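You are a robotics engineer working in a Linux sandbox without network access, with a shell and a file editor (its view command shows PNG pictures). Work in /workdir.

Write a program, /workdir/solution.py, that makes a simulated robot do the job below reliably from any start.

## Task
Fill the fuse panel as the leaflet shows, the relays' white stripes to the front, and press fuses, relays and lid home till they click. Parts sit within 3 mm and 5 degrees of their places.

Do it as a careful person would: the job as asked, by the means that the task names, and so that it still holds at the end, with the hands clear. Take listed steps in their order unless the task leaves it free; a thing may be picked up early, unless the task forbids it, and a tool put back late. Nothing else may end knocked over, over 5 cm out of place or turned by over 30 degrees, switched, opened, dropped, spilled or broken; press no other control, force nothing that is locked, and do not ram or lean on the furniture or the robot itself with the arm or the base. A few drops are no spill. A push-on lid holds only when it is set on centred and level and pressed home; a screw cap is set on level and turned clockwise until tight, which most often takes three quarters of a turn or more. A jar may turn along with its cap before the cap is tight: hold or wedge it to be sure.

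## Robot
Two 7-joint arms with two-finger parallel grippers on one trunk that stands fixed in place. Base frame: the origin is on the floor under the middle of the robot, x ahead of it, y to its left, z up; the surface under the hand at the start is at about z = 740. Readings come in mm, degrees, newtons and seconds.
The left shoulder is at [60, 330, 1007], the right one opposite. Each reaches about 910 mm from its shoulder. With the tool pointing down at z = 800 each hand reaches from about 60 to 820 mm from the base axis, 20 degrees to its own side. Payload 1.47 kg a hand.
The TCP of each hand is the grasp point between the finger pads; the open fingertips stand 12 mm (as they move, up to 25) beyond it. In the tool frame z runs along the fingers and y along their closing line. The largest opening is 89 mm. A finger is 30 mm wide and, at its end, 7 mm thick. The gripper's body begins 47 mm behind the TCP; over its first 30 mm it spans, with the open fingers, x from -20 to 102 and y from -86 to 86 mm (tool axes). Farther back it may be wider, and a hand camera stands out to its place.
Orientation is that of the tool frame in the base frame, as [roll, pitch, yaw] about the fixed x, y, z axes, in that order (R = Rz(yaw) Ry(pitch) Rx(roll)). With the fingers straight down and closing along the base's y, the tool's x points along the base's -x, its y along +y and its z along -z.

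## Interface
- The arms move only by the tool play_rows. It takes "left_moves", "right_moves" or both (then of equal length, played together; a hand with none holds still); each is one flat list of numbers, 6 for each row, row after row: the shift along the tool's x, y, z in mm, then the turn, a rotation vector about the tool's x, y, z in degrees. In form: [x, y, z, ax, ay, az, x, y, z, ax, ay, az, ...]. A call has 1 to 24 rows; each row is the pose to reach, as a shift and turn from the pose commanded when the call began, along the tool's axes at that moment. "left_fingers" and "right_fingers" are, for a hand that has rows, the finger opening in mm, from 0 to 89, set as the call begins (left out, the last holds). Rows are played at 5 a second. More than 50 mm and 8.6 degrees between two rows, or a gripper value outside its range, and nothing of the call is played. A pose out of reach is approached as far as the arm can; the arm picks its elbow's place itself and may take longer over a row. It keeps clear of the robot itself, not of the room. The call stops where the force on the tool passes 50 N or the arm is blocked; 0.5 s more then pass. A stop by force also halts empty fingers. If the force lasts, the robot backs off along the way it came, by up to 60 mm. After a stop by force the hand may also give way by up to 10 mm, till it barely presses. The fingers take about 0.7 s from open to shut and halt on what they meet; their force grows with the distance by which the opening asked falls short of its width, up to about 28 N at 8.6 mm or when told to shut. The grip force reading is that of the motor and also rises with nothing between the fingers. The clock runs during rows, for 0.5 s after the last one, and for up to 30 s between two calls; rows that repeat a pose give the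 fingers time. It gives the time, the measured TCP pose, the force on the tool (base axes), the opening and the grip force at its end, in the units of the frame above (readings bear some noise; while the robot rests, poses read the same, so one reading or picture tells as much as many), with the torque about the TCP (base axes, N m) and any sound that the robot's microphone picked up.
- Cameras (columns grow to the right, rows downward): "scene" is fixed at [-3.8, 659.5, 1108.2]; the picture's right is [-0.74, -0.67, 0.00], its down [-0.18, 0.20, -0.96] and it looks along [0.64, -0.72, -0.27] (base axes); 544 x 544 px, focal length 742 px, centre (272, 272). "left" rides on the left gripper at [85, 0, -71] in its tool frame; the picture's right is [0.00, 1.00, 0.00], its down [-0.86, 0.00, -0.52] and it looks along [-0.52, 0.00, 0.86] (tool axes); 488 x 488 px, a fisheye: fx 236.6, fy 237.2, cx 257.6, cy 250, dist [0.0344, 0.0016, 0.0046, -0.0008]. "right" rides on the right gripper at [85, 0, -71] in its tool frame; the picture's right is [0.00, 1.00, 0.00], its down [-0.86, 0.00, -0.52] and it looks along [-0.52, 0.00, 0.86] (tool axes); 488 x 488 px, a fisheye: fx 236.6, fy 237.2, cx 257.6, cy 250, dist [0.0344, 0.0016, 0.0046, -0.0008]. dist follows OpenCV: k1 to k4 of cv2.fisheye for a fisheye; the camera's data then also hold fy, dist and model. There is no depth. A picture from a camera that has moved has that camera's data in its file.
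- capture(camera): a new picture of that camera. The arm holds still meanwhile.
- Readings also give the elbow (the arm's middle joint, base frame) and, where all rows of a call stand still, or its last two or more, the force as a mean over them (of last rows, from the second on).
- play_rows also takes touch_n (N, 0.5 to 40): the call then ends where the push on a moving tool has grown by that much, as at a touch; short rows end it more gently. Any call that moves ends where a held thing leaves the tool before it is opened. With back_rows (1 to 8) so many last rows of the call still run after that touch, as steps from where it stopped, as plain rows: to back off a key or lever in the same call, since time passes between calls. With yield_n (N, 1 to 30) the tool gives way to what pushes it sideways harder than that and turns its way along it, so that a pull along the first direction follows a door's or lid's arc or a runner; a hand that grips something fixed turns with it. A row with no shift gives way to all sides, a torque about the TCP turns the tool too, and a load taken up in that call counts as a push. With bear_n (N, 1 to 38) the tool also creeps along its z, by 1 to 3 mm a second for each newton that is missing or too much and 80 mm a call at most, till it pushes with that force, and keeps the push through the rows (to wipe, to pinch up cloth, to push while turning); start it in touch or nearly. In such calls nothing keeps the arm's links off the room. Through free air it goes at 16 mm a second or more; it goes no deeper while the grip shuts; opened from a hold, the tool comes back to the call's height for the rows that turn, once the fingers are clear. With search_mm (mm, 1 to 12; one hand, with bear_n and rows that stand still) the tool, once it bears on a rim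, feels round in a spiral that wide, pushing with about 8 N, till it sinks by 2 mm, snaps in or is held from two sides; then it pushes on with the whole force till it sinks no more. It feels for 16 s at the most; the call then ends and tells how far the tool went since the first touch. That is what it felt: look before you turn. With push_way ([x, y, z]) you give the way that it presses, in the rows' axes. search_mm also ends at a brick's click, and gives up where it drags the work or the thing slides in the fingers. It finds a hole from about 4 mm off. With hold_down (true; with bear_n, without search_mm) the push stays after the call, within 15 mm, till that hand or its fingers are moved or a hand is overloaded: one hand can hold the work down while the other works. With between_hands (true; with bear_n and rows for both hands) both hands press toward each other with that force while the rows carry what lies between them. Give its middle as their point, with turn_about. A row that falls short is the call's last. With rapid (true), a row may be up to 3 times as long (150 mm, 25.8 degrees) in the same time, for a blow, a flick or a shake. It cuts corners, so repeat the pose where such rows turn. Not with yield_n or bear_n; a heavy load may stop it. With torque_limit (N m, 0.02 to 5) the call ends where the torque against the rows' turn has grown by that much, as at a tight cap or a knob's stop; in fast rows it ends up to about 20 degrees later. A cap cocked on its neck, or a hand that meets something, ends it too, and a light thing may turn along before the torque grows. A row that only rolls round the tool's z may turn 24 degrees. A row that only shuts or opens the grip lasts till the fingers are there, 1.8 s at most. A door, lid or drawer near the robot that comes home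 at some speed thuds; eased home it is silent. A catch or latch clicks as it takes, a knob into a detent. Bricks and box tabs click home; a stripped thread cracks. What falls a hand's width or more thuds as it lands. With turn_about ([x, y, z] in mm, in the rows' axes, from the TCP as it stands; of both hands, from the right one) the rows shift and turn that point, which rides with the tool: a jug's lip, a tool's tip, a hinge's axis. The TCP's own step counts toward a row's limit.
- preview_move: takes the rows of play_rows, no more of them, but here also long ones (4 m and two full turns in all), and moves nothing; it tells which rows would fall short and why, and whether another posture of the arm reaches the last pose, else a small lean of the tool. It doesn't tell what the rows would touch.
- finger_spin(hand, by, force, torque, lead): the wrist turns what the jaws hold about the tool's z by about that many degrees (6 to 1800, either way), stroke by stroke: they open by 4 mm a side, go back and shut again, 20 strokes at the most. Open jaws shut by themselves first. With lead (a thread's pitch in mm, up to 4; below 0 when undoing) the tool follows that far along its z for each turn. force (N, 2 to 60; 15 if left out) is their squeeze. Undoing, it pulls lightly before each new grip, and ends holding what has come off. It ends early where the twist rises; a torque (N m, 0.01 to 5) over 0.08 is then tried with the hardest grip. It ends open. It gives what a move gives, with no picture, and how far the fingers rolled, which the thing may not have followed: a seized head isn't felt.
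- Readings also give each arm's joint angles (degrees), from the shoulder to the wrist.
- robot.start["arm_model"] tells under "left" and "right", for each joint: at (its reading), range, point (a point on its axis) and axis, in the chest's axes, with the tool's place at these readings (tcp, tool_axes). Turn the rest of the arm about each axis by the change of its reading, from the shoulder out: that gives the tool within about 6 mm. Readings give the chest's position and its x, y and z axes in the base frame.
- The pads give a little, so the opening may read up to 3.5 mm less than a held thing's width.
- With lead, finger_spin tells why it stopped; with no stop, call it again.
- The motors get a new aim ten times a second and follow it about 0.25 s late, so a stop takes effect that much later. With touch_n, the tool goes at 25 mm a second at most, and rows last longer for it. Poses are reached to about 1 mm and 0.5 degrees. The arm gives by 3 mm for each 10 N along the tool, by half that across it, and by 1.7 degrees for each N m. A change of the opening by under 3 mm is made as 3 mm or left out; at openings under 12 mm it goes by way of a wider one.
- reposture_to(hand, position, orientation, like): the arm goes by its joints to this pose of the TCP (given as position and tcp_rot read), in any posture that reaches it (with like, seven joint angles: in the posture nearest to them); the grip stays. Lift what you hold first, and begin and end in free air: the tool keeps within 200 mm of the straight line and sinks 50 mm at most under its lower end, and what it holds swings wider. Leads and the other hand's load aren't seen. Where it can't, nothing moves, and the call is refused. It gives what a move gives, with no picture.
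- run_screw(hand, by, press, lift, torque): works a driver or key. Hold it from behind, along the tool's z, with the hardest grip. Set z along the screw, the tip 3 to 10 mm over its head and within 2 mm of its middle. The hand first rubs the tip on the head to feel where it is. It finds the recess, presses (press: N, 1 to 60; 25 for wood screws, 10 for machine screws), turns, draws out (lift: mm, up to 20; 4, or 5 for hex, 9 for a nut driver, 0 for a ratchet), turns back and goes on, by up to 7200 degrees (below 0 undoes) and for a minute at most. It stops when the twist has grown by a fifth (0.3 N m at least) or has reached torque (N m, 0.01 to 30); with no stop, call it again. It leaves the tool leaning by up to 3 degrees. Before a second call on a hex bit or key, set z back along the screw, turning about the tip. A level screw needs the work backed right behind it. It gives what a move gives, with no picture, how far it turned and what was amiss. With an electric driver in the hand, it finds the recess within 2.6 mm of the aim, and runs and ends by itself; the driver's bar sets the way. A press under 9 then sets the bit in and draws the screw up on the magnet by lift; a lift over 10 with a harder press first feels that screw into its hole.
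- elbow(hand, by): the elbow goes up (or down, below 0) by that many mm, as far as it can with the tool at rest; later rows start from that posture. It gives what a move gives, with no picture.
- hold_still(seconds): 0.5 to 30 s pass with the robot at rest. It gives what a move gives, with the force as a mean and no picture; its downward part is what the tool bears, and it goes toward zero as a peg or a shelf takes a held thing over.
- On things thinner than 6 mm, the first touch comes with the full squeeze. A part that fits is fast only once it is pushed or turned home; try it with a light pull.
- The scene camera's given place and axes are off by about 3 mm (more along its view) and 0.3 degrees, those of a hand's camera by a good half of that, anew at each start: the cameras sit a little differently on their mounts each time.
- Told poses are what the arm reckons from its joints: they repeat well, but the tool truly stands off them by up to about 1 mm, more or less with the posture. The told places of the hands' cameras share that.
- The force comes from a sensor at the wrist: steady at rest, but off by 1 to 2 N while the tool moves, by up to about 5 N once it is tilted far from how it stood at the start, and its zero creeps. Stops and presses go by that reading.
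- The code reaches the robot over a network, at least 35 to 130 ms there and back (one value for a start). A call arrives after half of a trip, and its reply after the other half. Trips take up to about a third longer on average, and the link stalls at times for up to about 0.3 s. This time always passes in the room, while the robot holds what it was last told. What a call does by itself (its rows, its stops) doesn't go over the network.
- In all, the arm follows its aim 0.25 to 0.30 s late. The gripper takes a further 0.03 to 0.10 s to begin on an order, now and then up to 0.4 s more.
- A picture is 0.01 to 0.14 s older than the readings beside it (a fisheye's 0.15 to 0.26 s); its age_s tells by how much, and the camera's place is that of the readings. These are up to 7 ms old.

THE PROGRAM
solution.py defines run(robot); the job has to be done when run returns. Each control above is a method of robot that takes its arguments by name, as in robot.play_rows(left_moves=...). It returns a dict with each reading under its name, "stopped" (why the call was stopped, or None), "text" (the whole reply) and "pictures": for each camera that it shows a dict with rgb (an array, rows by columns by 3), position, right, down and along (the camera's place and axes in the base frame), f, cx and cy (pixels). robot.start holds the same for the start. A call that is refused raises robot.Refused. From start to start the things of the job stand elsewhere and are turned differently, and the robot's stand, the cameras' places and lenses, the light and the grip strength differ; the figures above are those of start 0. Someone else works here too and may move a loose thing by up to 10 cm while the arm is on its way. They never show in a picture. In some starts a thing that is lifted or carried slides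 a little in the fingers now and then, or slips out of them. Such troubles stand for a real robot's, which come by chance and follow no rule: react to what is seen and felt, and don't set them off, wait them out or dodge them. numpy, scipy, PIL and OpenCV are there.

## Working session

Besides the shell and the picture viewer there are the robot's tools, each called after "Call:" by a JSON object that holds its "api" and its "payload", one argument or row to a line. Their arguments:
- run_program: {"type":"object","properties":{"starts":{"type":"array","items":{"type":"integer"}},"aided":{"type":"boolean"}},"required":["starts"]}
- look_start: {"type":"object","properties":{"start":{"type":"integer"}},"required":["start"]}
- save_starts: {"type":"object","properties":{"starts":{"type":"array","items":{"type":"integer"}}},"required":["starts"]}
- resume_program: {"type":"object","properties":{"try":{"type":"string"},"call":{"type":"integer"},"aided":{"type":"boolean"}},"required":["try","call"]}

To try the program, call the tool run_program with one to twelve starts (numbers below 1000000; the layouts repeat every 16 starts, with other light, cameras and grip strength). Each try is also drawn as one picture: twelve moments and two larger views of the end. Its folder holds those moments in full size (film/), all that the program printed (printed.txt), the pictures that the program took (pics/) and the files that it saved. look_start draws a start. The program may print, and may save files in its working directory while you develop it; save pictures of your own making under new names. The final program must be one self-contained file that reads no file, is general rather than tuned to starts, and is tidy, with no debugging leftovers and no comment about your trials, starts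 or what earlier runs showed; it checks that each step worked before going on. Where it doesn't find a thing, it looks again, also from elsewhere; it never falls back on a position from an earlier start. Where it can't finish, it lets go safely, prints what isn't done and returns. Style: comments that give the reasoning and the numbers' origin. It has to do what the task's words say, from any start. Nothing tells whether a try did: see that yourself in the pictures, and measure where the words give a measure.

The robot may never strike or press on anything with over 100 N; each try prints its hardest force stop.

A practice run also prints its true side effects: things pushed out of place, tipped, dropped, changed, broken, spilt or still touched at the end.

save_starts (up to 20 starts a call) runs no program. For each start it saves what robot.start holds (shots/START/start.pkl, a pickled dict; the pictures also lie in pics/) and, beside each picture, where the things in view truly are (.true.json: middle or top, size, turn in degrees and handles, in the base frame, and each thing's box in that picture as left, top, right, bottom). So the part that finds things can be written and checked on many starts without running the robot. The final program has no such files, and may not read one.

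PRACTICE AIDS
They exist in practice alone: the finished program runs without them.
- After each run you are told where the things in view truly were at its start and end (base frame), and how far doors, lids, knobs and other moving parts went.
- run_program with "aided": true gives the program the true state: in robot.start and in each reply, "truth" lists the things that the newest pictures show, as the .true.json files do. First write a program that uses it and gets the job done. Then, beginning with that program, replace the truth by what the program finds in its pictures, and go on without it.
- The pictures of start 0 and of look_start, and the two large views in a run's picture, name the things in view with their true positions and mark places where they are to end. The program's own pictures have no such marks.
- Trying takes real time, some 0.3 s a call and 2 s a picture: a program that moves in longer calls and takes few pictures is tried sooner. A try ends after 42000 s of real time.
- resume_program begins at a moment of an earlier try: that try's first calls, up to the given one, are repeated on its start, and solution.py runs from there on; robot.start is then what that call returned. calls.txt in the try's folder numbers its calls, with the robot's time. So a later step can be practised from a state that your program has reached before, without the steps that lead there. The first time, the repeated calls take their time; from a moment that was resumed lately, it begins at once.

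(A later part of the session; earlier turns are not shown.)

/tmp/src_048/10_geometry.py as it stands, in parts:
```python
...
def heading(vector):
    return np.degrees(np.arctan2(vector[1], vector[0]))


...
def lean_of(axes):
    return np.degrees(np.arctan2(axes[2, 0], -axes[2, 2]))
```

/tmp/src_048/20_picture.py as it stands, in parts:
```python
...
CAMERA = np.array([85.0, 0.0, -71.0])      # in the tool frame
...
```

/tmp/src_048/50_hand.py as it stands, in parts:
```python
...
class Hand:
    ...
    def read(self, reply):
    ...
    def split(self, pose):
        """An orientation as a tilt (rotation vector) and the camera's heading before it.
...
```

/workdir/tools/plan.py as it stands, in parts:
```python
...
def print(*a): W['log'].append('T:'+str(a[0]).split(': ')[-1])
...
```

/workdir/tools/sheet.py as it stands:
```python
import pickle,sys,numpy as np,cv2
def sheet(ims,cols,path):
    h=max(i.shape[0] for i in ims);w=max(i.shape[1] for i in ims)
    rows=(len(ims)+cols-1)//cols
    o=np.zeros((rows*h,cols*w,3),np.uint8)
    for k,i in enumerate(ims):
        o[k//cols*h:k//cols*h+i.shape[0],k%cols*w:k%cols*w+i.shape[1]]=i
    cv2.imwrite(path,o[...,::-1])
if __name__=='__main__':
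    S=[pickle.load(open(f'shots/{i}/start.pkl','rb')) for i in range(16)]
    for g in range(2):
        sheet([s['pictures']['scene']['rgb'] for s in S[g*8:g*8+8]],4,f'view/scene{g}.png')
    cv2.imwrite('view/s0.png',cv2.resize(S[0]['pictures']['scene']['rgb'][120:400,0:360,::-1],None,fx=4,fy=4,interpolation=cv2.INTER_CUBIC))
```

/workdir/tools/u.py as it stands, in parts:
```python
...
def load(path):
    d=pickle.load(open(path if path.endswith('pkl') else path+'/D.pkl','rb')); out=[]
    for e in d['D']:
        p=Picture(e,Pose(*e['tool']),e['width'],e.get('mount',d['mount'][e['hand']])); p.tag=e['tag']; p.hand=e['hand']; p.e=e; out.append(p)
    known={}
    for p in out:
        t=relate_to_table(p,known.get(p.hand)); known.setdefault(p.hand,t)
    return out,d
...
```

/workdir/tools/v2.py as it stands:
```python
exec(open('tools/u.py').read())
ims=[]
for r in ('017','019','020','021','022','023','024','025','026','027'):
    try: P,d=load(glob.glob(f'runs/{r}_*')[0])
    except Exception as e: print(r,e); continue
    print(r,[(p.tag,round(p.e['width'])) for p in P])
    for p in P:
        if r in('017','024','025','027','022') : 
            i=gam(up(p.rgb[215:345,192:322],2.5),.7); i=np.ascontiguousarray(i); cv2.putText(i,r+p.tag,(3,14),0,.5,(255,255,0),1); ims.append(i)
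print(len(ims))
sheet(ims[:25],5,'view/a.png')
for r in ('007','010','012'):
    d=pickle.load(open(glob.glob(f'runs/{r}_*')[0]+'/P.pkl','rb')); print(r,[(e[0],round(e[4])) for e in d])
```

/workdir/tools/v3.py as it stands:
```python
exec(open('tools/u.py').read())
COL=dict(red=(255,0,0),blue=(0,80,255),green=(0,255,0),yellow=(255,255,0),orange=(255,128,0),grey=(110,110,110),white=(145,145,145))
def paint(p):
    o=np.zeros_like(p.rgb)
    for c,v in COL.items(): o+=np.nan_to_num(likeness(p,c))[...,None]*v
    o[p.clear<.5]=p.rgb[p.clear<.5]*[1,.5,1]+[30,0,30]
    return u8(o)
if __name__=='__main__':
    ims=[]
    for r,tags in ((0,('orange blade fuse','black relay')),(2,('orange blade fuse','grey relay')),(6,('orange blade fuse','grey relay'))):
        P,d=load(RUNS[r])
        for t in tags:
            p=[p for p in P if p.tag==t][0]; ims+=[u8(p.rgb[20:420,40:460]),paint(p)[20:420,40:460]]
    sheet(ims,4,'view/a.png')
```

```bash
cd /workdir && cat src/60_job*.py
```

```text
# ---------------------------------------------------------------------- the job

# Where to try next after a miss, in a part's hops: most often it is off to the back
# or front, because one camera tells a held part's distance least well.
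HOPS = ((0, 0), (0, 1), (0, -1), (1, 0), (-1, 0), (0, 2), (0, -2),
        (1, 1), (-1, -1), (1, -1), (-1, 1))
STEPS = SOCKETS + [("lid", "dark", 0, 0)]


def cheapest(options):
    """Of options that begin with their cost, the rest of the cheapest; None if there are none."""
    best = min(options, key=lambda option: option[0], default=None)
    return best and best[1:]


def nearest(hands, place):
    return min(hands, key=lambda hand: distance(place, hand.shoulder))


def home_of(kind, x, y, panel):
    return panel * Pose([x, y, GRIPS[kind].seat])


class Job:
    def __init__(self, robot):
        self.hands = [Hand(robot, "right"), Hand(robot, "left")]
        self.panel = None
        self.seated = {}         # the parts that are home, by their steps
        self.failed = []         # the fingertips' places in attempts to take the part in work
        self.lead = None         # where the part in work was last seen or let go

    @property
    def overview(self):
        return [picture for hand in self.hands for picture in hand.overview]

    @property
    def solids(self):
        return [*self.seated.values(), *fixtures(self.panel)]

    @property
    def to_do(self):
        return [step for step in STEPS if step not in self.seated]

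    def only(self, hand):
        """Make room for one hand."""
        for other in self.hands:
            if other is not hand:
                other.park()
        return hand

    # ---- looking

    def look(self, hand, views, blank=True):
        """Pictures from those views that there are, as a rule with the seated parts blanked out."""
        pictures = []
        for view in filter(None, views):
            self.only(hand)
            with suppress(Trouble):              # a picture from a little elsewhere does as well
                hand.travel(view, 0)
            pictures.append(hand.picture())
            for part in self.seated.values() if blank else ():
                pictures[-1].hide(part.hull(2))
        return pictures

    def survey(self, number):
        """Picture the workplace: at first from high up, then from lower and from other places."""
        for hand in self.hands:
            if number == 0:
                spots = [(610, y) for y in ((-450, -150) if hand.side < 0 else (250, 50))]
            else:
                across = (-560, -380, -200) if hand.side < 0 else (330, 150, -30)
                spots = [(x, y + 45 * (number - 1))
                         for x, way in ((360, 1), (520, -1), (720, 1)) for y in across[::way]]
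            height = 250 if number else 330
            views = [hand.view(np.array([*spot, TABLE_Z]), height) for spot in spots]
            hand.overview = self.look(hand, views)

    def look_round(self, hand, part):
        """New pictures of the table in front of a hand, to tell where there is room."""
        middle = np.clip(part.middle[1], -350, 120)
        return self.look(hand, [hand.view(np.array([530, middle + y, TABLE_Z]), 300, lean=4)
                                for y in (-130, 130)])

    def prepare(self):
        """Find the panel, and let each hand learn its camera's mount on it."""
        for number in range(3):
            self.survey(number)
            score, self.panel = max(map(search_panel, self.overview), key=lambda found: found[0])
            if score > .35 and all(self.calibrate(hand) for hand in self.hands[::-1]):
                return
        raise Trouble("the panel is nowhere to be seen")

    def calibrate(self, hand):
        # Swinging and leaning the camera sets its mount's error apart from the panel's place.
        hand.panel = self.panel
        views = [hand.view(self.panel.p, 185, swing=swing, lean=lean)
                 for swing, lean in ((-45, 16), (0, 38), (0, 4), (45, 16))]
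        done = hand.calibrate(self.look(hand, views))
        self.panel = hand.panel
        return done

    def find(self, kind, colour):
        """Look closely at each likely place; when none is left, survey anew and ask for less."""
        for number in range(4):
            if number:
                self.survey(number)
            places = [] if self.lead is None else [self.lead]
            if number or not places:
                seen = sightings(self.overview, kind, colour, self.panel, number > 0)
                places += [place for _, place in seen]
            best, least = None, .5 - .12 * number
            finds = (found for place in places for found in self.inspect(kind, colour, place))
            for sure, part in finds:
                # What could not be taken time and again is perhaps something else: it has to wait.
                if sure > least and self.misses(part) < number + (10 if sure > .9 else 2):
                    best, least = part, sure
                if least > .7:
                    break
            if best:
                self.lead = best.middle
                return best
        raise Hopeless("it is nowhere to be seen")

    def misses(self, part):
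        """How often the fingers went for this place in vain."""
        return sum(distance(tips.mean(0)[:2], part.middle[:2]) < 30 for tips in self.failed)

    def inspect(self, kind, colour, place):
        """Yield what parts of this sort lie at or near a place, each seen from several sides."""
        # The area takes in a part that has been moved by 100 mm or has bounced away.
        height, size = (230, 560) if kind == "lid" else (180, 320)
        hands = [hand for hand in self.hands if hand.view(place, height)]
        if not hands:
            return
        hand = nearest(hands, place)
        wide = self.look(hand, [hand.view(place, height)])
        area = Pose(place, spin(-90)), size, size
        spots = sightings(wide, kind, colour, self.panel, True, area)
        spots.sort(key=lambda spot: distance(spot[1], place) / 300 - spot[0])
        for _, spot in spots[:2]:
            # A top may glare and a side be lettered, so look at it from two sides too.
            above, low, aside = hand.view(spot, height), height - 15, 80 * hand.side
            beside = hand.view(spot, low, aside) or hand.view(spot, low, -aside)
            if distance(spot[:2], hand.shoulder[:2]) < 560:
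                lengthwise = hand.view(spot, low, beyond=70, lean=0)
            else:
                lengthwise = hand.view(spot, low, beyond=-90)
            if above and beside:
                first = wide if distance(spot[:2], place[:2]) < 50 else self.look(hand, [above])
                pictures = first + self.look(hand, [beside, lengthwise])
                yield examine(pictures, kind, colour, spot, self.panel)

    def check_seated(self):
        """Look whether all parts are still in: a grip at a fallen one may have caught another.

        One that neither hand sees has to be fitted anew, and is sought at its socket first.
        """
        def shows(step, hand, pictures):
            # Its colour fills 0.6 or more of a seated fuse, the print about 0.2 of a missing one.
            # A relay gives 0.4 or more, despite its lettering, and a missing one nothing.
            kind, colour, x, y = step
            part = Part(kind, colour, home_of(kind, x, y, hand.panel))
            return colour_share(part, pictures, colour) > (.1 if kind == "relay" else .35)

        unseen = list(self.seated)
        for hand in sorted(self.hands, key=lambda hand: distance(hand.pose.p, self.panel.p)):
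            views = [hand.view(self.panel.at([x, -25, 0]), 150, lean=8) for x in (-45, 45)]
            pictures = self.look(hand, views, blank=False)
            unseen = [step for step in unseen if not shows(step, hand, pictures)]
            if not unseen:
                return
        for step in unseen[::-1]:
            print(f"{step[1]} {step[0]}: it is not in its socket")
            self.lead = self.seated.pop(step).middle

    # ---- taking and setting down

    def hindrance(self, part, grasp, opening):
        """10 for each point of the gripper in something solid, 5 for each like attempt in vain.

        A seated part between the pads counts too, for they would pull it out.
        """
        tool = part.pose * grasp
        points, tips = tool.at(gripper_points(opening)), tool.at(fingertips(opening))
        caught = tool.at(between_pads(opening))
        return (10 * sum(solid.contains(points).sum() for solid in self.solids)
                + 10 * sum(other.contains(caught).sum() for other in self.seated.values())
                + 5 * sum(distance(tips[:, None], old).min(1).max() < 9 for old in self.failed))

    def in_the_way(self, part, grasp, opening):
        """How many points of the gripper beside the panel lie where the pictures show no table."""
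        points = (part.pose * grasp).at(gripper_points(opening))
        return blocked(points[~over(self.panel, points, 0)], part.pictures)

    def can_take(self, hand, part, grasp):
        return (hand.can_work_at(part.pose * grasp)
                and self.hindrance(part, grasp, GRIPS[part.kind].opening) < 10)

    def approach(self, hand, part, grasp, opening):
        """Bring the open fingers round a part, to 3 mm above the grasp, which is given back.

        The part may have been moved meanwhile, so go in gently and look once more.
        """
        found_anew = self.misses(part) > 0
        self.failed.append((part.pose * grasp).at(fingertips(opening)))
        self.only(hand).travel(hand.raised(part.pose * grasp), opening)
        for corrections_left in (2, 1, 0):
            goal = part.pose * grasp
            if hand.feel_down(hand.pose.p[2] - goal.p[2] - 3, 5, 4):
                raise Trouble("the fingers met something on the way down")
            sight = np.linspace(part.middle, hand.pose.at(CAMERA), 40)[1:]
            if not corrections_left or any(solid.contains(sight).any() for solid in self.solids):
                break
            pictures = [hand.picture()]
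            pose, scores = search(part.shape, pictures, part.colour, part.pose, SEEN)
            # White turns grey in the hand's shade, so it shows by its edges alone.
            faded = part.colour in HUES and colour_share(part, pictures, part.colour) < .1
            if WEIGHTS @ scores < .75 or faded:
                if found_anew:                   # so it merely shows badly from here
                    break
                raise Trouble("it is no longer where it was seen")
            part.pose = refine(part.shape, pictures, pose, part.pose, SEEN)
            off = goal.inverse() * (part.pose * grasp)
            if abs(off.p[0]) < 2 and abs(off.p[1]) < 1.5 and abs(turn_vector(off.R)).max() < 4:
                break
            hand.move(hand.pose.moved(UP * 35), step=15)
            hand.move((part.pose * grasp).moved(UP * 38))
        return goal

    def pick(self, hand, part, grasp, rough_opening=None):
        """Take a part and lift it. Only in a proper grasp is it known how wide it has to read."""
        grip = GRIPS[part.kind]
        goal = self.approach(hand, part, grasp, rough_opening or grip.opening)
        if part.kind in HOLDERS and not part.upright:
            # A fallen fuse is so thin that the fingers have to feel for its floor.
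            hand.feel_down(8, 1.5, 3)
            hand.nudge(UP * 1.2)
        else:
            hand.nudge(UP * (goal.p[2] - hand.pose.p[2]))
        for picture in self.overview:
            picture.hide(part.hull(5))
        hand.grip(0)
        if hand.width < 2.5 if rough_opening else abs(hand.width - grip.width) > 2.5:
            raise Trouble(f"the fingers shut to {hand.width:.1f} mm")
        hand.least_width, self.failed = 2 if rough_opening else grip.width - 5, []
        # The pads centre the part between them and square it up.
        hand.load = part.placed(hand.pose.inverse().at(part.middle) * [1, 0, 1], grasp.R.T)
        # Slowly at first, so that a fuse leaves its holder behind.
        hand.play([hand.pose.moved(UP * rise) for rise in (2, 5, 9, 14, 20, 28)])

    def put_down(self, hand, spot, axes):
        """Set the load down on the table with the tool's axes as given, and let go."""
        load = hand.load
        goal = Pose([*(spot[:2] - (axes @ load.middle)[:2]), 0], axes)
        lowest = goal.at(np.vstack([load.hull(0), fingertips(hand.width)]))[:, 2].min()
        hand.travel(goal.moved(UP * (TABLE_Z + 40 - lowest)))
        start = hand.pose.p[2]
        touched = hand.feel_down(30, 5, 4) or hand.feel_down(33, 1.4, 3)
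        if not touched or start - hand.pose.p[2] < 22:       # it may have slid down by 18 mm
            raise Trouble("the table is not where it should be set down")
        self.lead = hand.pose.at(load.middle)
        hand.let_go()

    def free_spot(self, near, pictures, choices):
        """The nearest spot on the table and a choice, for which all poses are in reach and clear.

        choices(spot) yields (choice, [(hand, tool pose, opening), ...]). Gives None if there
        is no such spot. A tightly folded arm may not get quite down, so that is second best.
        """
        spots = [np.array([x, y, TABLE_Z])
                 for x in range(430, 640, 35) for y in range(-540, 330, 35)]
        room, tight = grid(70, 70, 10).reshape(-1, 3) + 12 * UP, []
        for spot in sorted(spots, key=lambda spot: distance(spot, near)):
            if blocked(room + spot, pictures):
                continue
            for choice, poses in choices(spot):
                if all(hand.can_work_at(pose) for hand, pose, _ in poses):
                    count = sum(blocked(pose.at(gripper_points(opening)), pictures)
                                + (not hand.reaches(pose, ARM_EASY))
                                for hand, pose, opening in poses)
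                    if count == 0:
                        return spot, choice
                    if count <= 8:               # so few are mostly stains or shadows
                        tight.append((count, spot, choice))
        return cheapest(tight)

    def set_aside(self, hand, near, pictures):
        """Set the load down in the open. A fuse is tilted so that it settles on its flat side."""
        if hand.load.kind in HOLDERS:
            tilts = [tool_axes(0, lean) @ turn([roll, 0, 0])
                     for lean, roll in ((0, 0), (20, 0), (45, 0), (0, 30), (0, -30))]
            tilt = max(tilts, key=lambda axes: abs(axes[2] @ hand.load.pose.R[:, 1]))
        else:
            tilt = tool_axes(0, np.clip(lean_of(hand.pose.R), 0, 55))

        def choices(spot):
            axes = spin(heading(spot - hand.shoulder)) @ tilt
            yield axes, [(hand, Pose(spot + 30 * UP, axes), hand.width + 12)]

        place = self.free_spot(near, pictures, choices)
        if not place:
            raise Trouble("there is no free place on the table")
        self.put_down(hand, *place)

    # ---- setting a part right

    def direct_grasps(self, part, x, y):
        """Grasps of an upright part that also do for seating it, as (cost, hand, part, grasp)."""
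        home = home_of(part.kind, x, y, self.panel)
        # Fuses and lid fit either way round; a relay's stripe has to come to the front.
        for hand, angle in product(self.hands, (0,) if part.kind == "relay" else (0, 180)):
            same = part.placed(part.middle, part.pose.R @ spin(angle))
            for lean in LEANS:
                grasp = end_grasp(part.kind, lean)
                if hand.can_work_at(home * grasp) and self.can_take(hand, same, grasp):
                    _, camera, outward = hand.split(same.pose * grasp)
                    far = distance(same.middle, hand.shoulder)
                    yield lean + abs(camera - outward) / 20 + far / 50, hand, same, grasp
                    break

    def free_up(self, part):
        """Bring a part into the open, when it is hemmed in or too far for its proper grasp."""
        best = cheapest(
            (3 * self.hindrance(part, grasp, opening) + self.in_the_way(part, grasp, opening)
             + awkwardness + distance(part.middle, hand.shoulder) / 200, hand, grasp, opening)
            for awkwardness, grasp, opening in rough_grasps(part)
            for hand in self.hands if hand.can_work_at(part.pose * grasp))
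        if not best:
            raise Hopeless("no hand reaches it")
        hand, grasp, opening = best
        pictures = self.look_round(hand, part)
        self.pick(hand, part, grasp, opening)
        self.set_aside(hand, part.middle, pictures)
        hand.unwind()

    def relocate(self, hand, part, grasp, pictures, choices):
        """Take a part and set it down in one of the chosen ways; with no room for that, anyhow."""
        place = self.free_spot(part.middle, pictures, choices)
        if not place:
            return self.free_up(part)
        self.pick(hand, part, grasp)
        self.put_down(hand, *place)
        hand.unwind()

    def right_relay(self, relay, x, y):
        """One step towards a relay that stands with its stripe to the front.

        Taken at one lean and set down at another, it is tipped by a quarter turn. Where it
        lies wrong for that, or stands already, it is only set down with another heading.
        """
        opening, rise = GRIPS["relay"].opening, relay.pose.R[2, 2]
        sideways = rise ** 2 < .5
        across = heading(relay.pose.R[:, 2 if sideways else 1])
        angles = (0, 180) if sideways else (0, 90, 180, 270)     # no pins between the pads
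        grasps = [(hand, relay_grasp(relay, across + angle, lean), angle, lean)
                  for hand, angle, lean in product(self.hands, angles, (TIP_FROM, 5, 15, 25, 35))]
        grasps = [option for option in grasps if self.can_take(option[0], relay, option[1])]
        plain = [option for option in grasps if option[3] != TIP_FROM]
        if not plain:
            return self.free_up(relay)
        handiest = nearest([option[0] for option in grasps], relay.middle)
        relay.pictures += self.look_round(handiest, relay)
        tipping = [(hand, grasp, angle, lean) for hand, grasp, angle, lean in grasps
                   if lean == TIP_FROM and rise < .5 and not (sideways and angle)
                   and not self.in_the_way(relay, grasp, opening)]
        hand, grasp, lean = cheapest(
            (self.in_the_way(relay, grasp, opening) + abs(lean) / 15 + (hand is not handiest),
             hand, grasp, lean) for hand, grasp, _, lean in tipping or plain)

        def choices(spot):
            """Ways to set it down from which its next step can be made."""
            outward = heading(spot - hand.shoulder)
            for swing in (0, 30, -30, 60, -60) + (() if tipping else (90, -90, 120, -120)):
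                axes = tool_axes(outward + swing, TIP_TO if tipping else lean)
                turned = axes @ grasp.R.T
                stands = turned[2, 2] > .5
                after = relay.placed(spot + UP * (24.6 if stands else 13.7), turned)
                poses = [(hand, after.pose * grasp, opening)]
                if not tipping and not stands:
                    towards = heading(turned[:, 2]) if sideways else outward + swing
                    poses += [(hand, after.pose * relay_grasp(after, towards, TIP_FROM), opening)]
                if tipping or not stands or any(self.direct_grasps(after, x, y)):
                    yield axes, poses

        self.relocate(hand, relay, grasp, relay.pictures, choices)

    def raise_fuse(self, fuse, x, y):
        """Take a lying fuse, pivot it upright in the fingers and seat it.

        No lean of the tool turns it by a full quarter with the fingers clear of the panel. So
        its blades are drawn over the back edge of a seated relay, and it turns between the pads.
        """
        grasp = flat_grasp(fuse, heading(fuse.pose.R[:, 2]))
        upright = end_grasp(fuse.kind, PIVOT_TO)
        seating = home_of(fuse.kind, x, y, self.panel) * upright
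        able = [hand for hand in self.hands if hand.can_work_at(seating)]
        takers = [hand for hand in able if self.can_take(hand, fuse, grasp)]
        if not takers:
            return self.shift_fuse(fuse, able)
        hand = nearest(takers, fuse.middle)
        self.pick(hand, fuse, grasp)

        shape, relay = fuse.shape, SHAPES["relay"]
        edge = (home_of("relay", *SOCKETS[1][2:], hand.panel)
                * Pose([0, relay.depth / 2, relay.height]))
        # The cap's way, behind and above that edge: the blades meet it 5 mm up from their tips.
        length = shape.height + shape.pins - 1.2
        before, after = np.radians([90 - PIVOT_LEAN, PIVOT_LEAN - PIVOT_EDGE])
        low = length * np.cos(before) - 5
        way = [(length * np.sin(before) + 4, low), (2, low + .15 * length),
               (-length * np.sin(after) - 3, length * np.cos(after) - .5)]
        axes, to_cap = tool_axes(self.panel.yaw + 90, PIVOT_LEAN), UP * (shape.height - 1.5)
        cap = hand.load.pose.at(to_cap)
        poses = [Pose(edge.at([0, back, up]) - axes @ cap, axes) for back, up in way]
        hand.travel(poses[0])
        for pose in poses[1:]:
            hand.move(pose, step=3)
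        hand.rise()
        hand.load.pose = Pose(cap - upright.R.T @ to_cap, upright.R.T)
        self.seat(hand, x, y, PIVOTED)

    def shift_fuse(self, fuse, able):
        """Lay a fallen fuse down anew, so that an able hand can take it from its cap's side."""
        across = heading(fuse.pose.R[:, 2])
        grasps = [flat_grasp(fuse, across + angle) for angle in (0, 180)]
        best = cheapest((distance(fuse.middle, hand.shoulder), hand, grasp)
                        for hand in self.hands for grasp in grasps
                        if self.can_take(hand, fuse, grasp))
        if not best:
            return self.free_up(fuse)
        hand, grasp = best
        opening = GRIPS[fuse.kind].opening

        def choices(spot):
            for towards, taker in product(range(-120, 121, 30), able):
                after = fuse.placed(spot + UP * fuse.shape.depth / 2,
                                    spin(towards - across) @ fuse.pose.R)
                setting, taking = after.pose * grasp, after.pose * flat_grasp(after, towards)
                yield setting.R, [(hand, setting, opening), (taker, taking, opening)]

        self.relocate(hand, fuse, grasp, self.look_round(hand, fuse), choices)

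    # ---- seating

    def porch(self, hand, x):
        """A pose in front of the panel, where the load shows against bare table."""
        load, options = hand.load, []
        for aside, y in product((0, -60, 60, -120, 120), (-150, -200)):
            pose = hand.raised(self.panel * Pose([x + aside, y, 0]) * load.pose.inverse())
            eye, corners = pose.at(CAMERA), pose.at(load.hull(6))
            behind = eye + (corners - eye) * (TABLE_Z + 15 - eye[2]) / (corners[:, 2:] - eye[2])
            options.append(((not hand.reaches(pose), blocked(behind, self.overview)), pose))
        return cheapest(options)[0]

    def seat(self, hand, x, y, doubt):
        """Bring the load to its socket and press it home; after misses, measure it anew."""
        load, grip = hand.load, GRIPS[hand.load.kind]
        for presses in (4, 7, len(HOPS), len(HOPS)):
            hand.travel(self.porch(hand, x))
            hand.measure(doubt)
            home = home_of(load.kind, x, y, hand.panel)
            hover = (home * load.pose.inverse()).moved(UP * (grip.entry + 14))
            if not (-8 < lean_of(hover.R) < 60 and hand.reaches(hover, slack=12)):
                raise Trouble("it has turned in the fingers")
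            hand.travel(hover)
            # Seen from here, socket and load share the errors of the arm and of the camera.
            seen = load.kind != "lid" and fit_panel(hand.picture(), hand.panel)
            if seen:
                home = Pose(home_of(load.kind, x, y, seen).p, home.R)
            doubt = self.feel_way_in(hand, home, presses)
            if doubt is None:
                if not hand.clicked:
                    self.lead = home.at(load.shape.middle)
                    hand.let_go()
                    hand = self.push_home(hand, load.kind, x, y)
                self.seated[load.kind, load.colour, x, y] = Part(load.kind, load.colour, home)
                self.lead, self.failed = None, []
                hand.let_go()
                return hand.unwind()
        raise Trouble("it does not find its way in")

    def feel_way_in(self, hand, home, presses):
        """Press the load down at its home, then round it; gives None if it is in, else a doubt."""
        load, grip = hand.load, GRIPS[hand.load.kind]
        hops, start = list(HOPS), grip.entry + 11
        for number in range(presses):
            goal = home * Pose([*np.multiply(hops.pop(0), grip.hop), 0]) * load.pose.inverse()
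            touch, inside = hand.press(goal, start, grip.entry, grip.probe)
            # A fuse that isn't in would fall over when it is let go.
            if hand.clicked or inside and (load.kind not in HOLDERS or hand.resisted()):
                return None
            hand.nudge(UP * (goal.p[2] + start - hand.pose.p[2]))
            # A miss tells the load's height, and with that its distance from the camera.
            error, start = (-6 if touch is None else touch) - grip.entry, grip.entry + 5
            if inside or abs(error) > 5:
                return SLID
            if abs(error) > 1.2 and load.kind != "lid":
                sight = load.pose.p - CAMERA
                load.pose = load.pose.moved(sight * error / -(hand.pose.R @ sight)[2])
                hops = hops if number else list(HOPS)
        return PIVOTED

    def push_home(self, holder, kind, x, y):
        """The grip gave way before the click: push with shut fingers; gives the hand that did."""
        def goal(hand, lean):
            # Their lowest corner is ahead of a narrow top, so the far one clears the relays.
            height = SHAPES[kind].height + 19 * (kind == "lid")      # with its handle
            top = home_of(kind, x, y, hand.panel).at(UP * height)
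            axes = tool_axes(self.panel.yaw + 90, lean)
            return Pose(top - axes @ [-14 if kind == "relay" else -8, 0, finger_length(0)], axes)

        best = cheapest((lean + 12 * (hand is not holder), hand, goal(hand, lean))
                        for hand, lean in product(self.hands, (2, 6) + LEANS)
                        if hand.can_work_at(goal(hand, lean)))
        if best:
            hand, pose = best
            start = GRIPS[kind].entry + 6
            self.only(hand).travel(pose.moved(UP * start), 0)
            for _ in range(2):
                hand.press(pose, start, 3)
                if hand.clicked:
                    return hand
        raise Trouble("it does not click home")

    # ---- each part, from wherever it is to its place

    def advance(self, kind, colour, x, y):
        """Find the part and do the next thing that it needs."""
        part = self.find(kind, colour)
        direct = (part.upright or kind == "lid") and cheapest(self.direct_grasps(part, x, y))
        if direct:
            hand, part, grasp = direct
            self.pick(hand, part, grasp)
            self.seat(hand, x, y, TAKEN)
        elif kind == "lid":
            self.failed = []                     # it has no other grasp, so allow that one anew
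            raise Trouble("no hand gets a grip on its handle")
        elif kind == "relay" and not part.askew:
            self.right_relay(part, x, y)
        elif kind in HOLDERS and part.flat:
            self.raise_fuse(part, x, y)
        else:
            self.free_up(part)

    def work(self):
        self.prepare()
        attempts = Counter()
        while self.to_do:
            kind, colour, *_ = step = self.to_do[0]
            attempts[step] += 1
            if attempts[step] > 30:              # an upturned relay alone needs up to seven
                raise Hopeless("too many attempts went wrong")
            try:
                self.advance(*step)
                if step in self.seated and kind != "lid":
                    self.check_seated()
            except Hopeless:
                raise
            except Trouble as trouble:
                print(f"{colour} {kind}: {trouble}")
                self.recover()

    def recover(self):
        """No load in the hands, and the fingers clear of everything."""
        for hand in self.hands:
            for attempt in range(4):
                try:
                    if hand.load and attempt < 3:
                        self.set_aside(hand, hand.pose.p - [60 * attempt, 0, 0], self.overview)
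                    if hand.lost_at is not None:
                        self.lead, hand.lost_at = np.append(hand.lost_at[:2], TABLE_Z + 20), None
                    elif hand.load or hand.pose.p[2] < CRUISE_Z - 20 and hand.width > 5:
                        hand.load = None
                        hand.grip(min(hand.width + 8, 89))
                    hand.park()
                    break
                except Trouble as trouble:
                    print(f"While clearing the {hand.name} hand: {trouble}")


def run(robot):
    job = Job(robot)
    try:
        job.work()
    except Trouble as trouble:
        left = ", ".join(f"{colour} {kind}" for kind, colour, *_ in job.to_do)
        print(f"Stopped: {trouble}. Not fitted: {left}.")
    job.recover()
```

View /tmp/o.png

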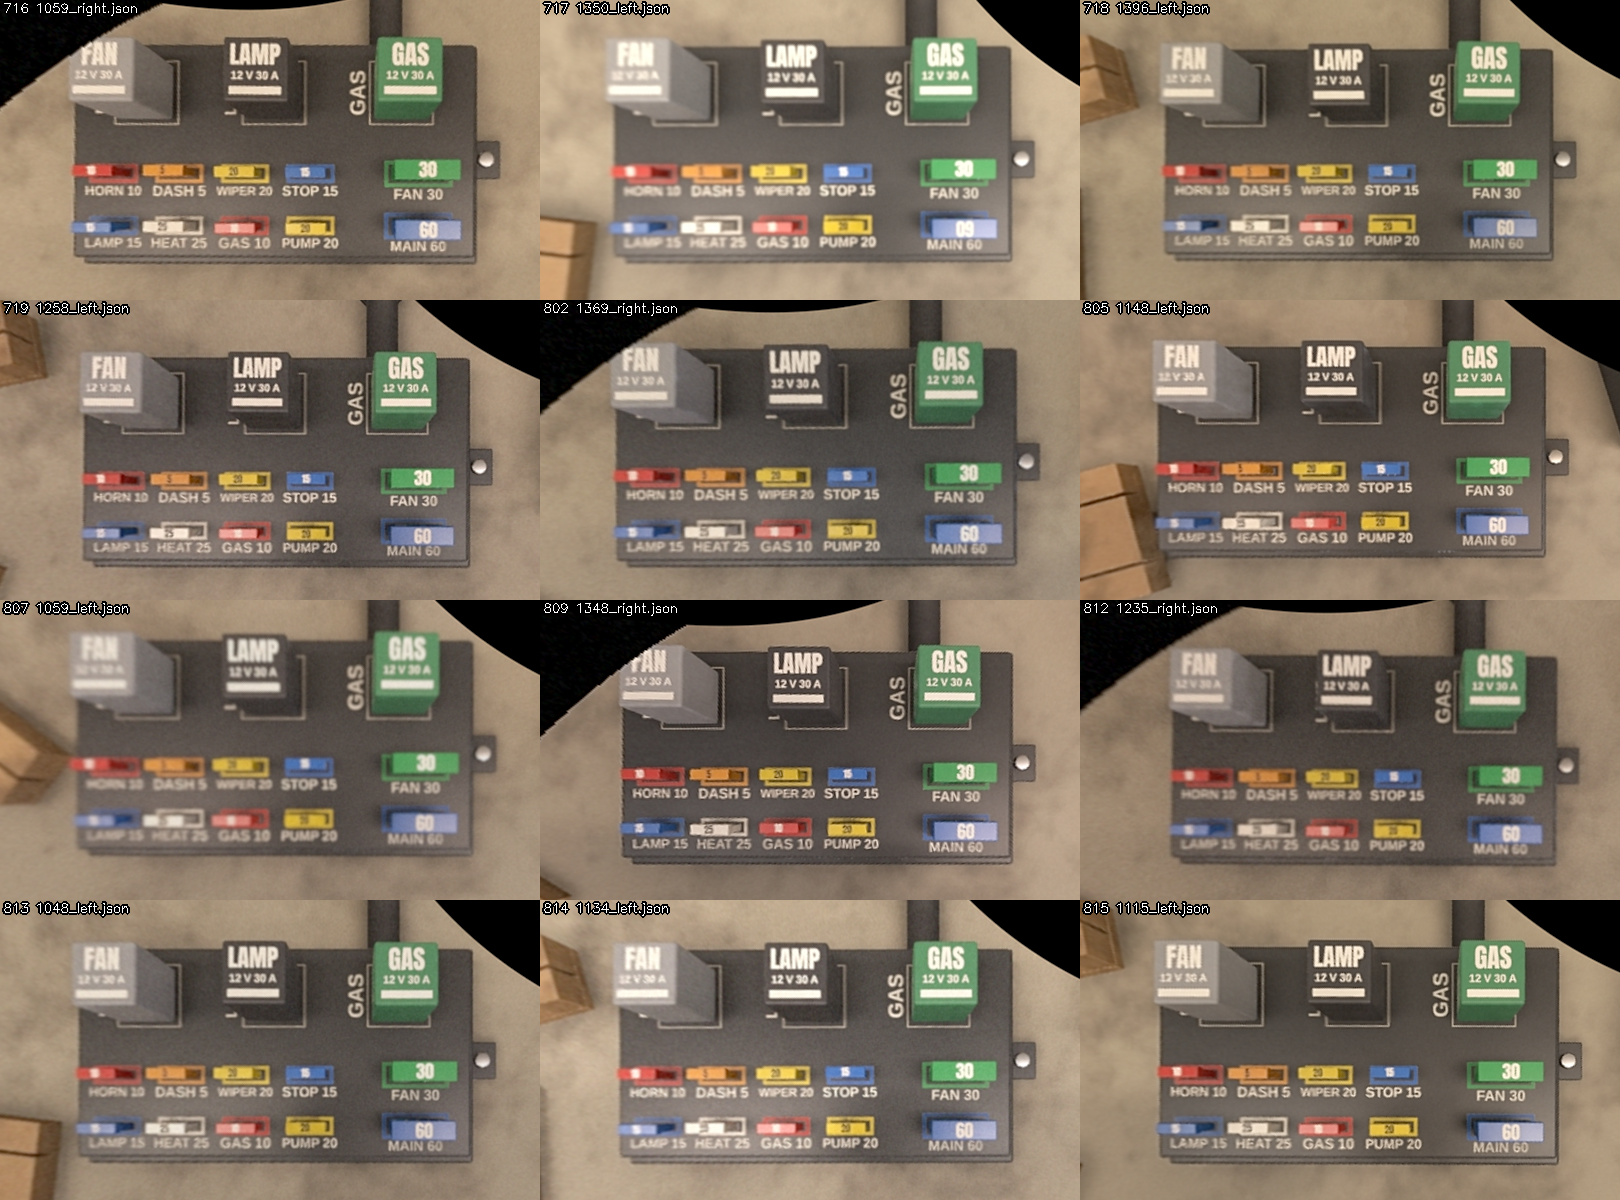

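View /workdir/runs/049_start717/film.png

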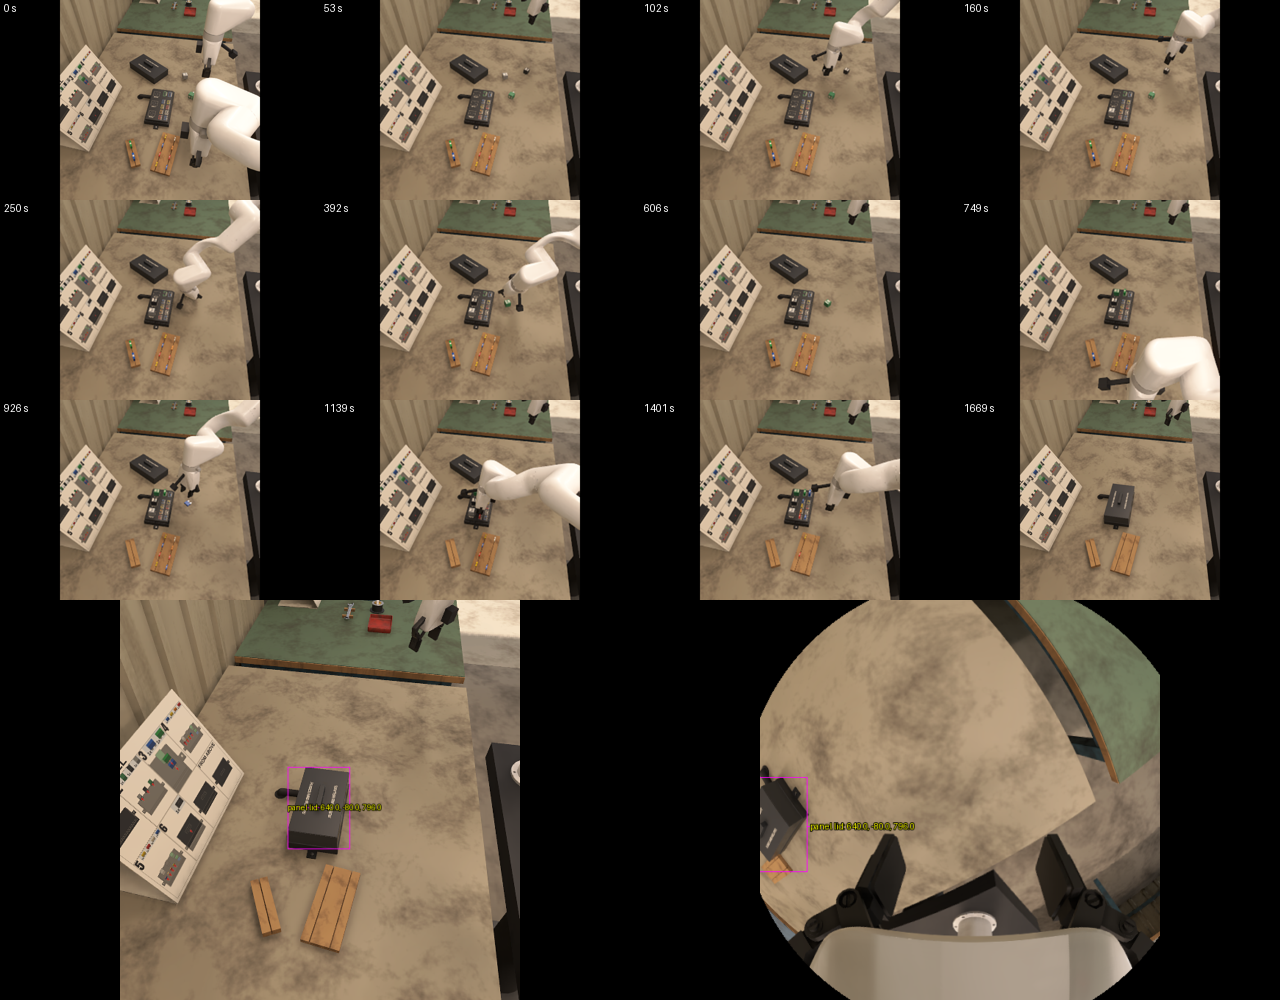

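```bash
cd /workdir && cat mk.sh && cat dev/main.py && cat /tmp/v3.py /tmp/v2.py; ls runs/049_start717/pics | head; ls runs/049_start717/pics | wc -l; awk '{print $4}' runs/049_start717/calls.txt | sort | uniq -c; awk 'NF>4' runs/049_start717/calls.txt | head -20
```

```text
#!/bin/bash
# usage: mk.sh dev/file.py  -> solution.py = src + guard + file
cat src/*.py dev/guard.py "$1" > solution.py

# ---- dev tracing
import sys, os, traceback
_LOG=[]; _G={}
_print=print
def _say(*a):
    r=_G.get('r')
    with open('trace.txt','a') as f: _print('[%d %.0fs]'%(r.n,r.last['time_s']) if r else '',*a,file=f)
def print(*a): _say('>>>',*a)
def _truth(kind,colour,near):
    r=_G['r']
    T=[t for t in (r.truth or []) if (t['name'].startswith(colour+' '+kind) if kind!='lid' else 'lid' in t['name'])]
    return min(T,key=lambda t:np.linalg.norm(np.array(t['centre'])-near)) if T else None
def _cmp(part,pose=None):
    pose=pose or part.pose; sh=part.shape
    c=pose.at(UP*((sh.height-sh.pins)/2 if part.kind!='lid' else 32)); t=_truth(part.kind,part.colour,c)
    return 'at %s yaw %.0f tilt %.0f'%(fm(c),pose.yaw,np.degrees(np.arccos(np.clip(pose.R[2,2],-1,1))))+(' | err %s yaw %s tilt %s'%(fm(c-t['centre']),t['yaw'],t['tilt']) if t else '')
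def _wrap(owner,name,after=None,before=None):
    f=owner[name] if isinstance(owner,dict) else getattr(owner,name)
    def g(*a,**k):
        if before: before(*a,**k)
        o=f(*a,**k)
        if after: after(o,*a,**k)
        return o
    if isinstance(owner,dict): owner[name]=g
    else: setattr(owner,name,g)
def _pic(p,h):
    r=_G['r']; _G['T']=r.truth; p.k=_G['k']=_G.get('k',-1)+1
    tag='>'.join([f.name for f in traceback.extract_stack() if f.name in ('survey','prepare','inspect','pick','measure','seat','look_round','raise_fuse','check_seated','press_home')][-2:])
    e=dump(p,tag,hand=h.name,width=h.width,q=h.joints,truth=r.truth,mount=h.mount.copy(),table=h.table,call=r.n,step=_G.get('step'),load=h.load and (h.load.pose.p,h.load.pose.R),panel=h.panel and (h.panel.p,h.panel.R))
    e['rgb']=cv2.imencode('.png',e['rgb'])[1].tobytes()
    with open('P.pkl','ab') as f: pickle.dump(e,f)
def _search(o,shape,pictures,colour,guess,*a,**k):
    _G.setdefault('sc',[]).append('%.1f'%(WEIGHTS@o[1]))
    with open('S.pkl','ab') as f: pickle.dump((_G['k'],'search',(guess.p,guess.R),(o[0].p,o[0].R),float(WEIGHTS@o[1])),f)
def _refine(o,shape,pictures,pose,prior,*a,**k):
    with open('S.pkl','ab') as f: pickle.dump((_G['k'],'refine',(prior.p,prior.R),(o.p,o.R),0),f)
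def _sc(): s=_G.get('sc',[]); _G['sc']=[]; return '('+' '.join(s if len(s)<4 else sorted(s)[:-3:-1])+')'
def _install(job,*step):
    if _G.get('step')!=step: _G['step']=step; _say('=====',*step); _G.get('onstep',lambda:0)()
def _measure0(h,d): _G['was']=h.load.pose
def _measure(o,h,d):
    w,n=_G['was'],h.load.pose; tip=-UP*h.load.shape.pins
    _say('measure #%d'%_G['k'],_sc(),'tip moved',fm(n.at(tip)-w.at(tip)),'turn',fm(turn_vector(n.R@w.R.T)),_cmp(h.load,h.pose*n))
def _press0(h,goal,*a): _G['trace']=[]; _G['goal']=goal; _G['f0']=None
def _play(o,h,poses,*a,**k):
    if 'trace' in _G:
        if _G['f0'] is None: _G['f0']=h.force
        _G['trace'].append((h.pose.p-_G['goal'].p,h.force-_G['f0']))
    x=extra(h); st=[l for l in h.text.split('\n') if l.startswith('stops so far')]
    if st and st[0].split('hardest')[-1]!=_G.get('stops') and 'hardest' in st[0]: _G['stops']=st[0].split('hardest')[-1]; _say('   #',st[0][:150],[f.name for f in traceback.extract_stack()][-7:-2])
    if x and 'as much as was asked' not in x and not ('snap' in x and 'trace' in _G): _say('   !',h.name,x,'at',fm(h.pose.p,0),'lean %.0f head %.0f'%(lean_of(h.pose.R),h.pose.yaw),'q',fm(h.joints,0),'elbow',fm(_G['r'].last[h.name+'_elbow'],0))
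def _press(o,h,goal,*a):
    T=_G.pop('trace'); i=[k for k,t in enumerate(T) if t[1][2]>1.8]; i=i[0] if i else len(T)-1
    _say('press','CLICK' if h.clicked else 'in' if o[1] else 'miss','xy',fm(T[i][0][:2]),'|',' '.join('%.1f/%.0f'%(p[2],F[2]) for p,F in T[i:i+5]+T[i+6:-2:3]+[max(T,key=lambda t:t[1][2])]),'side %.1f'%max(np.hypot(*F[:2]) for p,F in T),'drift %.1f'%max(np.hypot(*(p-T[i][0])[:2]) for p,F in T[i:]),_st(goal.p))
def _st(near):
    t=_truth(*_G['step'][:2],near); return 'true %s t%s'%(fm(t['centre'],0),t['tilt']) if t else ''
_wrap(Hand,'picture',_pic); _wrap(Hand,'play',_play); _wrap(globals(),'search',_search); _wrap(globals(),'refine',_refine)
_wrap(Hand,'calibrate',lambda o,h,*a:_say('calib',o,h.name,fm(h.mount,2),fm(h.panel.p),'%.2f'%h.panel.yaw))
_wrap(globals(),'examine',lambda o,ps,k,c,spot,pn:_say('examine',[p.k for p in ps],fm(spot[:2],0),_sc(),'sure %.2f'%o[0],_cmp(o[1])))
_wrap(Hand,'resisted',lambda o,h:_say('  resists',o))
_wrap(Job,'push_home',None,lambda *a:_say('push_home'))
_wrap(Job,'survey',None,lambda job,n:_say('survey',n))
_wrap(Job,'advance',None,_install); _wrap(Hand,'measure',_measure,_measure0); _wrap(Hand,'press',_press,_press0); _wrap(Hand,'read',lambda o,h,reply:setattr(h,'text',reply['text']))
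_wrap(Job,'pick',lambda o,job,h,part,g,*a:_say('picked #%d'%_G['k'],h.name,'lean %.0f'%lean_of(h.pose.R),'head %.0f'%h.pose.yaw,_sc(),'w',h.width,_cmp(part),'q',fm(h.joints,0)))
_wrap(Job,'put_down',lambda o,job,h,spot,axes:_say('put down',fm(spot[:2],0),'lean %.0f'%lean_of(axes),'head %.0f'%heading(axes[:,0]),'q',fm(h.joints,0)))
def _fp(o,p,pose):
    if _G.get('step') and traceback.extract_stack()[-3].name=='seat': _say('  panel #%d'%_G['k'],o and (fm(o.at([*_G['step'][2:],0])-pose.at([*_G['step'][2:],0])),round(o.yaw-pose.yaw,2)))
_wrap(globals(),'fit_panel',_fp)
_rec=Job.recover
def _recover(job):
    for h in job.hands:
        if h.lost_at is not None: _say('  lost at',fm(h.lost_at,0),h.name,extra(h))
    _rec(job)
Job.recover=_recover
_run=run
def run(robot):
    _G['r']=Guard(robot,4000,3300); t0=time.time()
    try: _run(_G['r'])
    except BaseException: _say(traceback.format_exc()[-700:]); raise
    finally: _say('end real %.0f'%(time.time()-t0),'pictures',_G.get('k'),'step',_G.get('step'))
_call=Hand.call
def _call2(h,control,**k):
    try: _call(h,control,**k)
    except Trouble as t: _say('   refused',control,h.name,str(t)[-50:],'at',fm(h.pose.p,0),'q',fm(h.joints,0)); raise
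Hand.call=_call2
_wrap(Job,'free_up',None,lambda job,part:_say('free_up'))
_wrap(Job,'shift_fuse',None,lambda job,*a:_say('shift_fuse'))

_cs=colour_share
def colour_share(part,pictures,colour):
    o=_cs(part,pictures,colour)
    if sys._getframe(1).f_code.co_name=='shows': _G.setdefault('shares',[]).append(o)
    return o
_wrap(Job,'check_seated',lambda o,job:_say('  check #%d'%_G['k'],fm(_G.pop('shares',[]),2)))
exec(open('/workdir/tools/u.py').read())
import json
d='/workdir/runs/045_start530'
F=sorted([f for f in glob.glob(d+'/pics/*.json') if 'scene' not in f and 'true' not in f and not f.split('/')[-1].startswith('000')],key=lambda f:int(f.split('/')[-1].split('_')[0]))
C=[l.split() for l in open(d+'/calls.txt')]
caps=[i for i,c in enumerate(C) if c[3]=='capture']
print(len(F),len(caps))
camR=np.array([[0,1,0],[-.8572,0,-.515],[-.515,0,.8572]]).T
for f,i,nxt in zip(F,caps,caps[1:]):
    k=int(f.split('/')[-1].split('_')[0])
    if k in (485,502,517,591,618,631,635,763,775):
        j=json.load(open(f)); R=np.column_stack([j['right'],j['down'],j['along']])@camR.T
        p=np.array(j['position'])-R@CAMERA
        print(k,'call',i+1,p.round(1),'lean %.1f head %.1f'%(lean_of(R),heading(R[:,0])))
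        print('    ',' '.join('%s%.1f'%(C[n][3][0],float(C[n][1])-float(C[n-1][1])) for n in range(i+1,nxt)))
import sys,glob,cv2,numpy as np
d=glob.glob('/workdir/runs/'+sys.argv[1])[0]; T=[]
for k in map(int,sys.argv[2:]):
    im=cv2.imread(glob.glob(d+'/pics/%03d_*.png'%k)[0])[70:400,80:410]
    im=(255*(im/255.)**.7).astype(np.uint8); im=cv2.resize(im,(412,412)); cv2.putText(im,str(k),(3,16),0,.6,(0,255,255),2); T.append(im)
while len(T)%4: T.append(0*T[0])
cv2.imwrite('/tmp/o.png',np.vstack([np.hstack(T[i:i+4]) for i in range(0,len(T),4)]))
000_left.json
000_left.png
000_right.json
000_right.png
000_scene.json
000_scene.png
009_right.json
009_right.png
013_right.json
013_right.png
342
    168 capture
    168 hold_still
   1013 play_rows
      8 reposture_to
```

```bash
cd /workdir && cat > /tmp/v4.py <<'EOF'
exec(open('/workdir/tools/u.py').read())
import json,sys
d=glob.glob('/workdir/runs/'+sys.argv[1])[0]; t0,t1=float(sys.argv[2]),float(sys.argv[3])
F=sorted([f for f in glob.glob(d+'/pics/*.json') if 'scene' not in f and 'true' not in f and not f.split('/')[-1].startswith('000')],key=lambda f:int(f.split('/')[-1].split('_')[0]))
C=[l.split() for l in open(d+'/calls.txt')]
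caps=[i for i,c in enumerate(C) if c[3]=='capture']
camR=np.array([[0,1,0],[-.8572,0,-.515],[-.515,0,.8572]]).T
for f,i,nxt in zip(F,caps,caps[1:]):
    k=f.split('/')[-1].split('.')[0]
    if t0<float(C[i][1])<t1:
        j=json.load(open(f)); R=np.column_stack([j['right'],j['down'],j['along']])@camR.T
        p=np.array(j['position'])-R@CAMERA
        print(k,'call',i+1,C[i][1],p.round(1),'lean %.1f head %.1f'%(lean_of(R),heading(R[:,0])))
        if nxt-i>5: print('    ',' '.join('%s%.1f'%(C[n][3][0],float(C[n][1])-float(C[n-1][1])) for n in range(i+1,nxt)))
EOF
python3 /tmp/v4.py 049_start717 730 1010; echo; grep -n "" runs/049_start718/printed.txt
```

```text
613_right call 561 774.8 [548.6 -69.4 845.2] lean 8.0 head 28.5
618_right call 566 780.1 [ 544.6 -150.1  845.2] lean 7.8 head 20.5
     p1.7 p3.2 p0.9 p1.0 p3.1 p1.0 p1.2 h1.0
628_left call 575 793.2 [639.2 237.7 852.9] lean 15.8 head -9.2
632_left call 579 797.1 [658.  304.8 841.6] lean 15.7 head -10.6
637_left call 584 802.4 [556.  242.4 841.2] lean 15.9 head -9.8
642_left call 589 813.0 [705.2 224.7 791.9] lean 9.6 head 27.3
     p1.0 p1.6 p1.8 p1.3 p4.2 h1.1
649_left call 596 824.0 [ 442.7 -153.9  859.4] lean 10.0 head 0.3
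653_left call 600 829.2 [ 605.5 -154.4  833.2] lean 8.0 head 0.2
     p1.0 p0.8 p0.8 p0.7 p0.9 p0.8 p0.9 p0.7 p0.8 p0.8 p0.7 p0.8 p0.8 p0.9 p0.8 p0.7 p0.8 p0.8 p0.7 p0.8 p0.8 p0.8 p0.7 p0.8 p0.8 p0.7 p0.8 p0.8 p1.3 p1.5 p1.0 p1.0 p2.3 p1.7 p1.0 p1.6 p1.0 p0.7 p0.8 p0.8 p0.7 p0.8 p0.8 p0.7 p0.8 p0.8 p0.8 p1.5 p1.0 p1.4 p0.7 p1.6 p0.7 p1.0 p0.7 p0.8 p0.8 p0.7 p0.8 p0.8 p0.8 p0.7 p0.8 p0.8 p0.7 p0.8 p0.8 p0.7 p0.8 p0.8 p0.8 p0.7 p0.8 p0.8 p0.7 p0.8 p1.1 p0.8 p1.6 p4.7 p1.0 p3.1 h1.0
739_right call 684 909.7 [ 541.9 -173.8  877.6] lean 15.6 head 18.0
743_right call 688 913.4 [ 451.1 -159.5  855. ] lean 15.7 head 23.4
747_right call 692 917.4 [ 482.8 -233.1  844.2] lean 15.8 head 23.4
751_right call 696 921.1 [ 484.5 -144.8  860.9] lean -0.3 head 23.6
756_right call 700 931.1 [ 513.4 -118.5  770.2] lean -0.3 head 49.4
     p1.9 p1.0 p1.5 p1.8 p1.8 p2.7 p1.6 p2.4 p1.2 p2.1 p1.0 p1.0 p2.3 h1.1
771_right call 715 954.5 [ 446.7 -154.8  861.8] lean 9.7 head 0.3
775_right call 719 959.1 [ 605.6 -153.7  847.1] lean 16.8 head 0.3
     p1.0 p0.8 p0.9 p0.8 p0.8 p0.7 p0.8 p0.7 p0.8 p0.8 p0.8 p0.7 p0.8 p0.8 p0.7 p0.8 p0.8 p0.7 p0.8 p1.0 p0.9 p1.0 p1.6 p1.4 p1.1 p1.6 p1.0 p0.7 p0.8 p0.8 p0.8 p0.7 p0.8 p0.8 p0.7 p0.8 p0.8 p0.7 p0.8 p0.8 p0.8 p0.9 p1.4 p1.6 p1.5 h1.1
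823_right call 766 1001.0 [548.3 -70.3 845.2] lean 7.9 head 28.3
828_right call 771 1006.3 [ 544.4 -149.4  845.7] lean 7.9 head 20.2
     p1.7 p3.1 p1.0 p2.9 p1.4 h1.0

1:blue maxi: it does not click home
```

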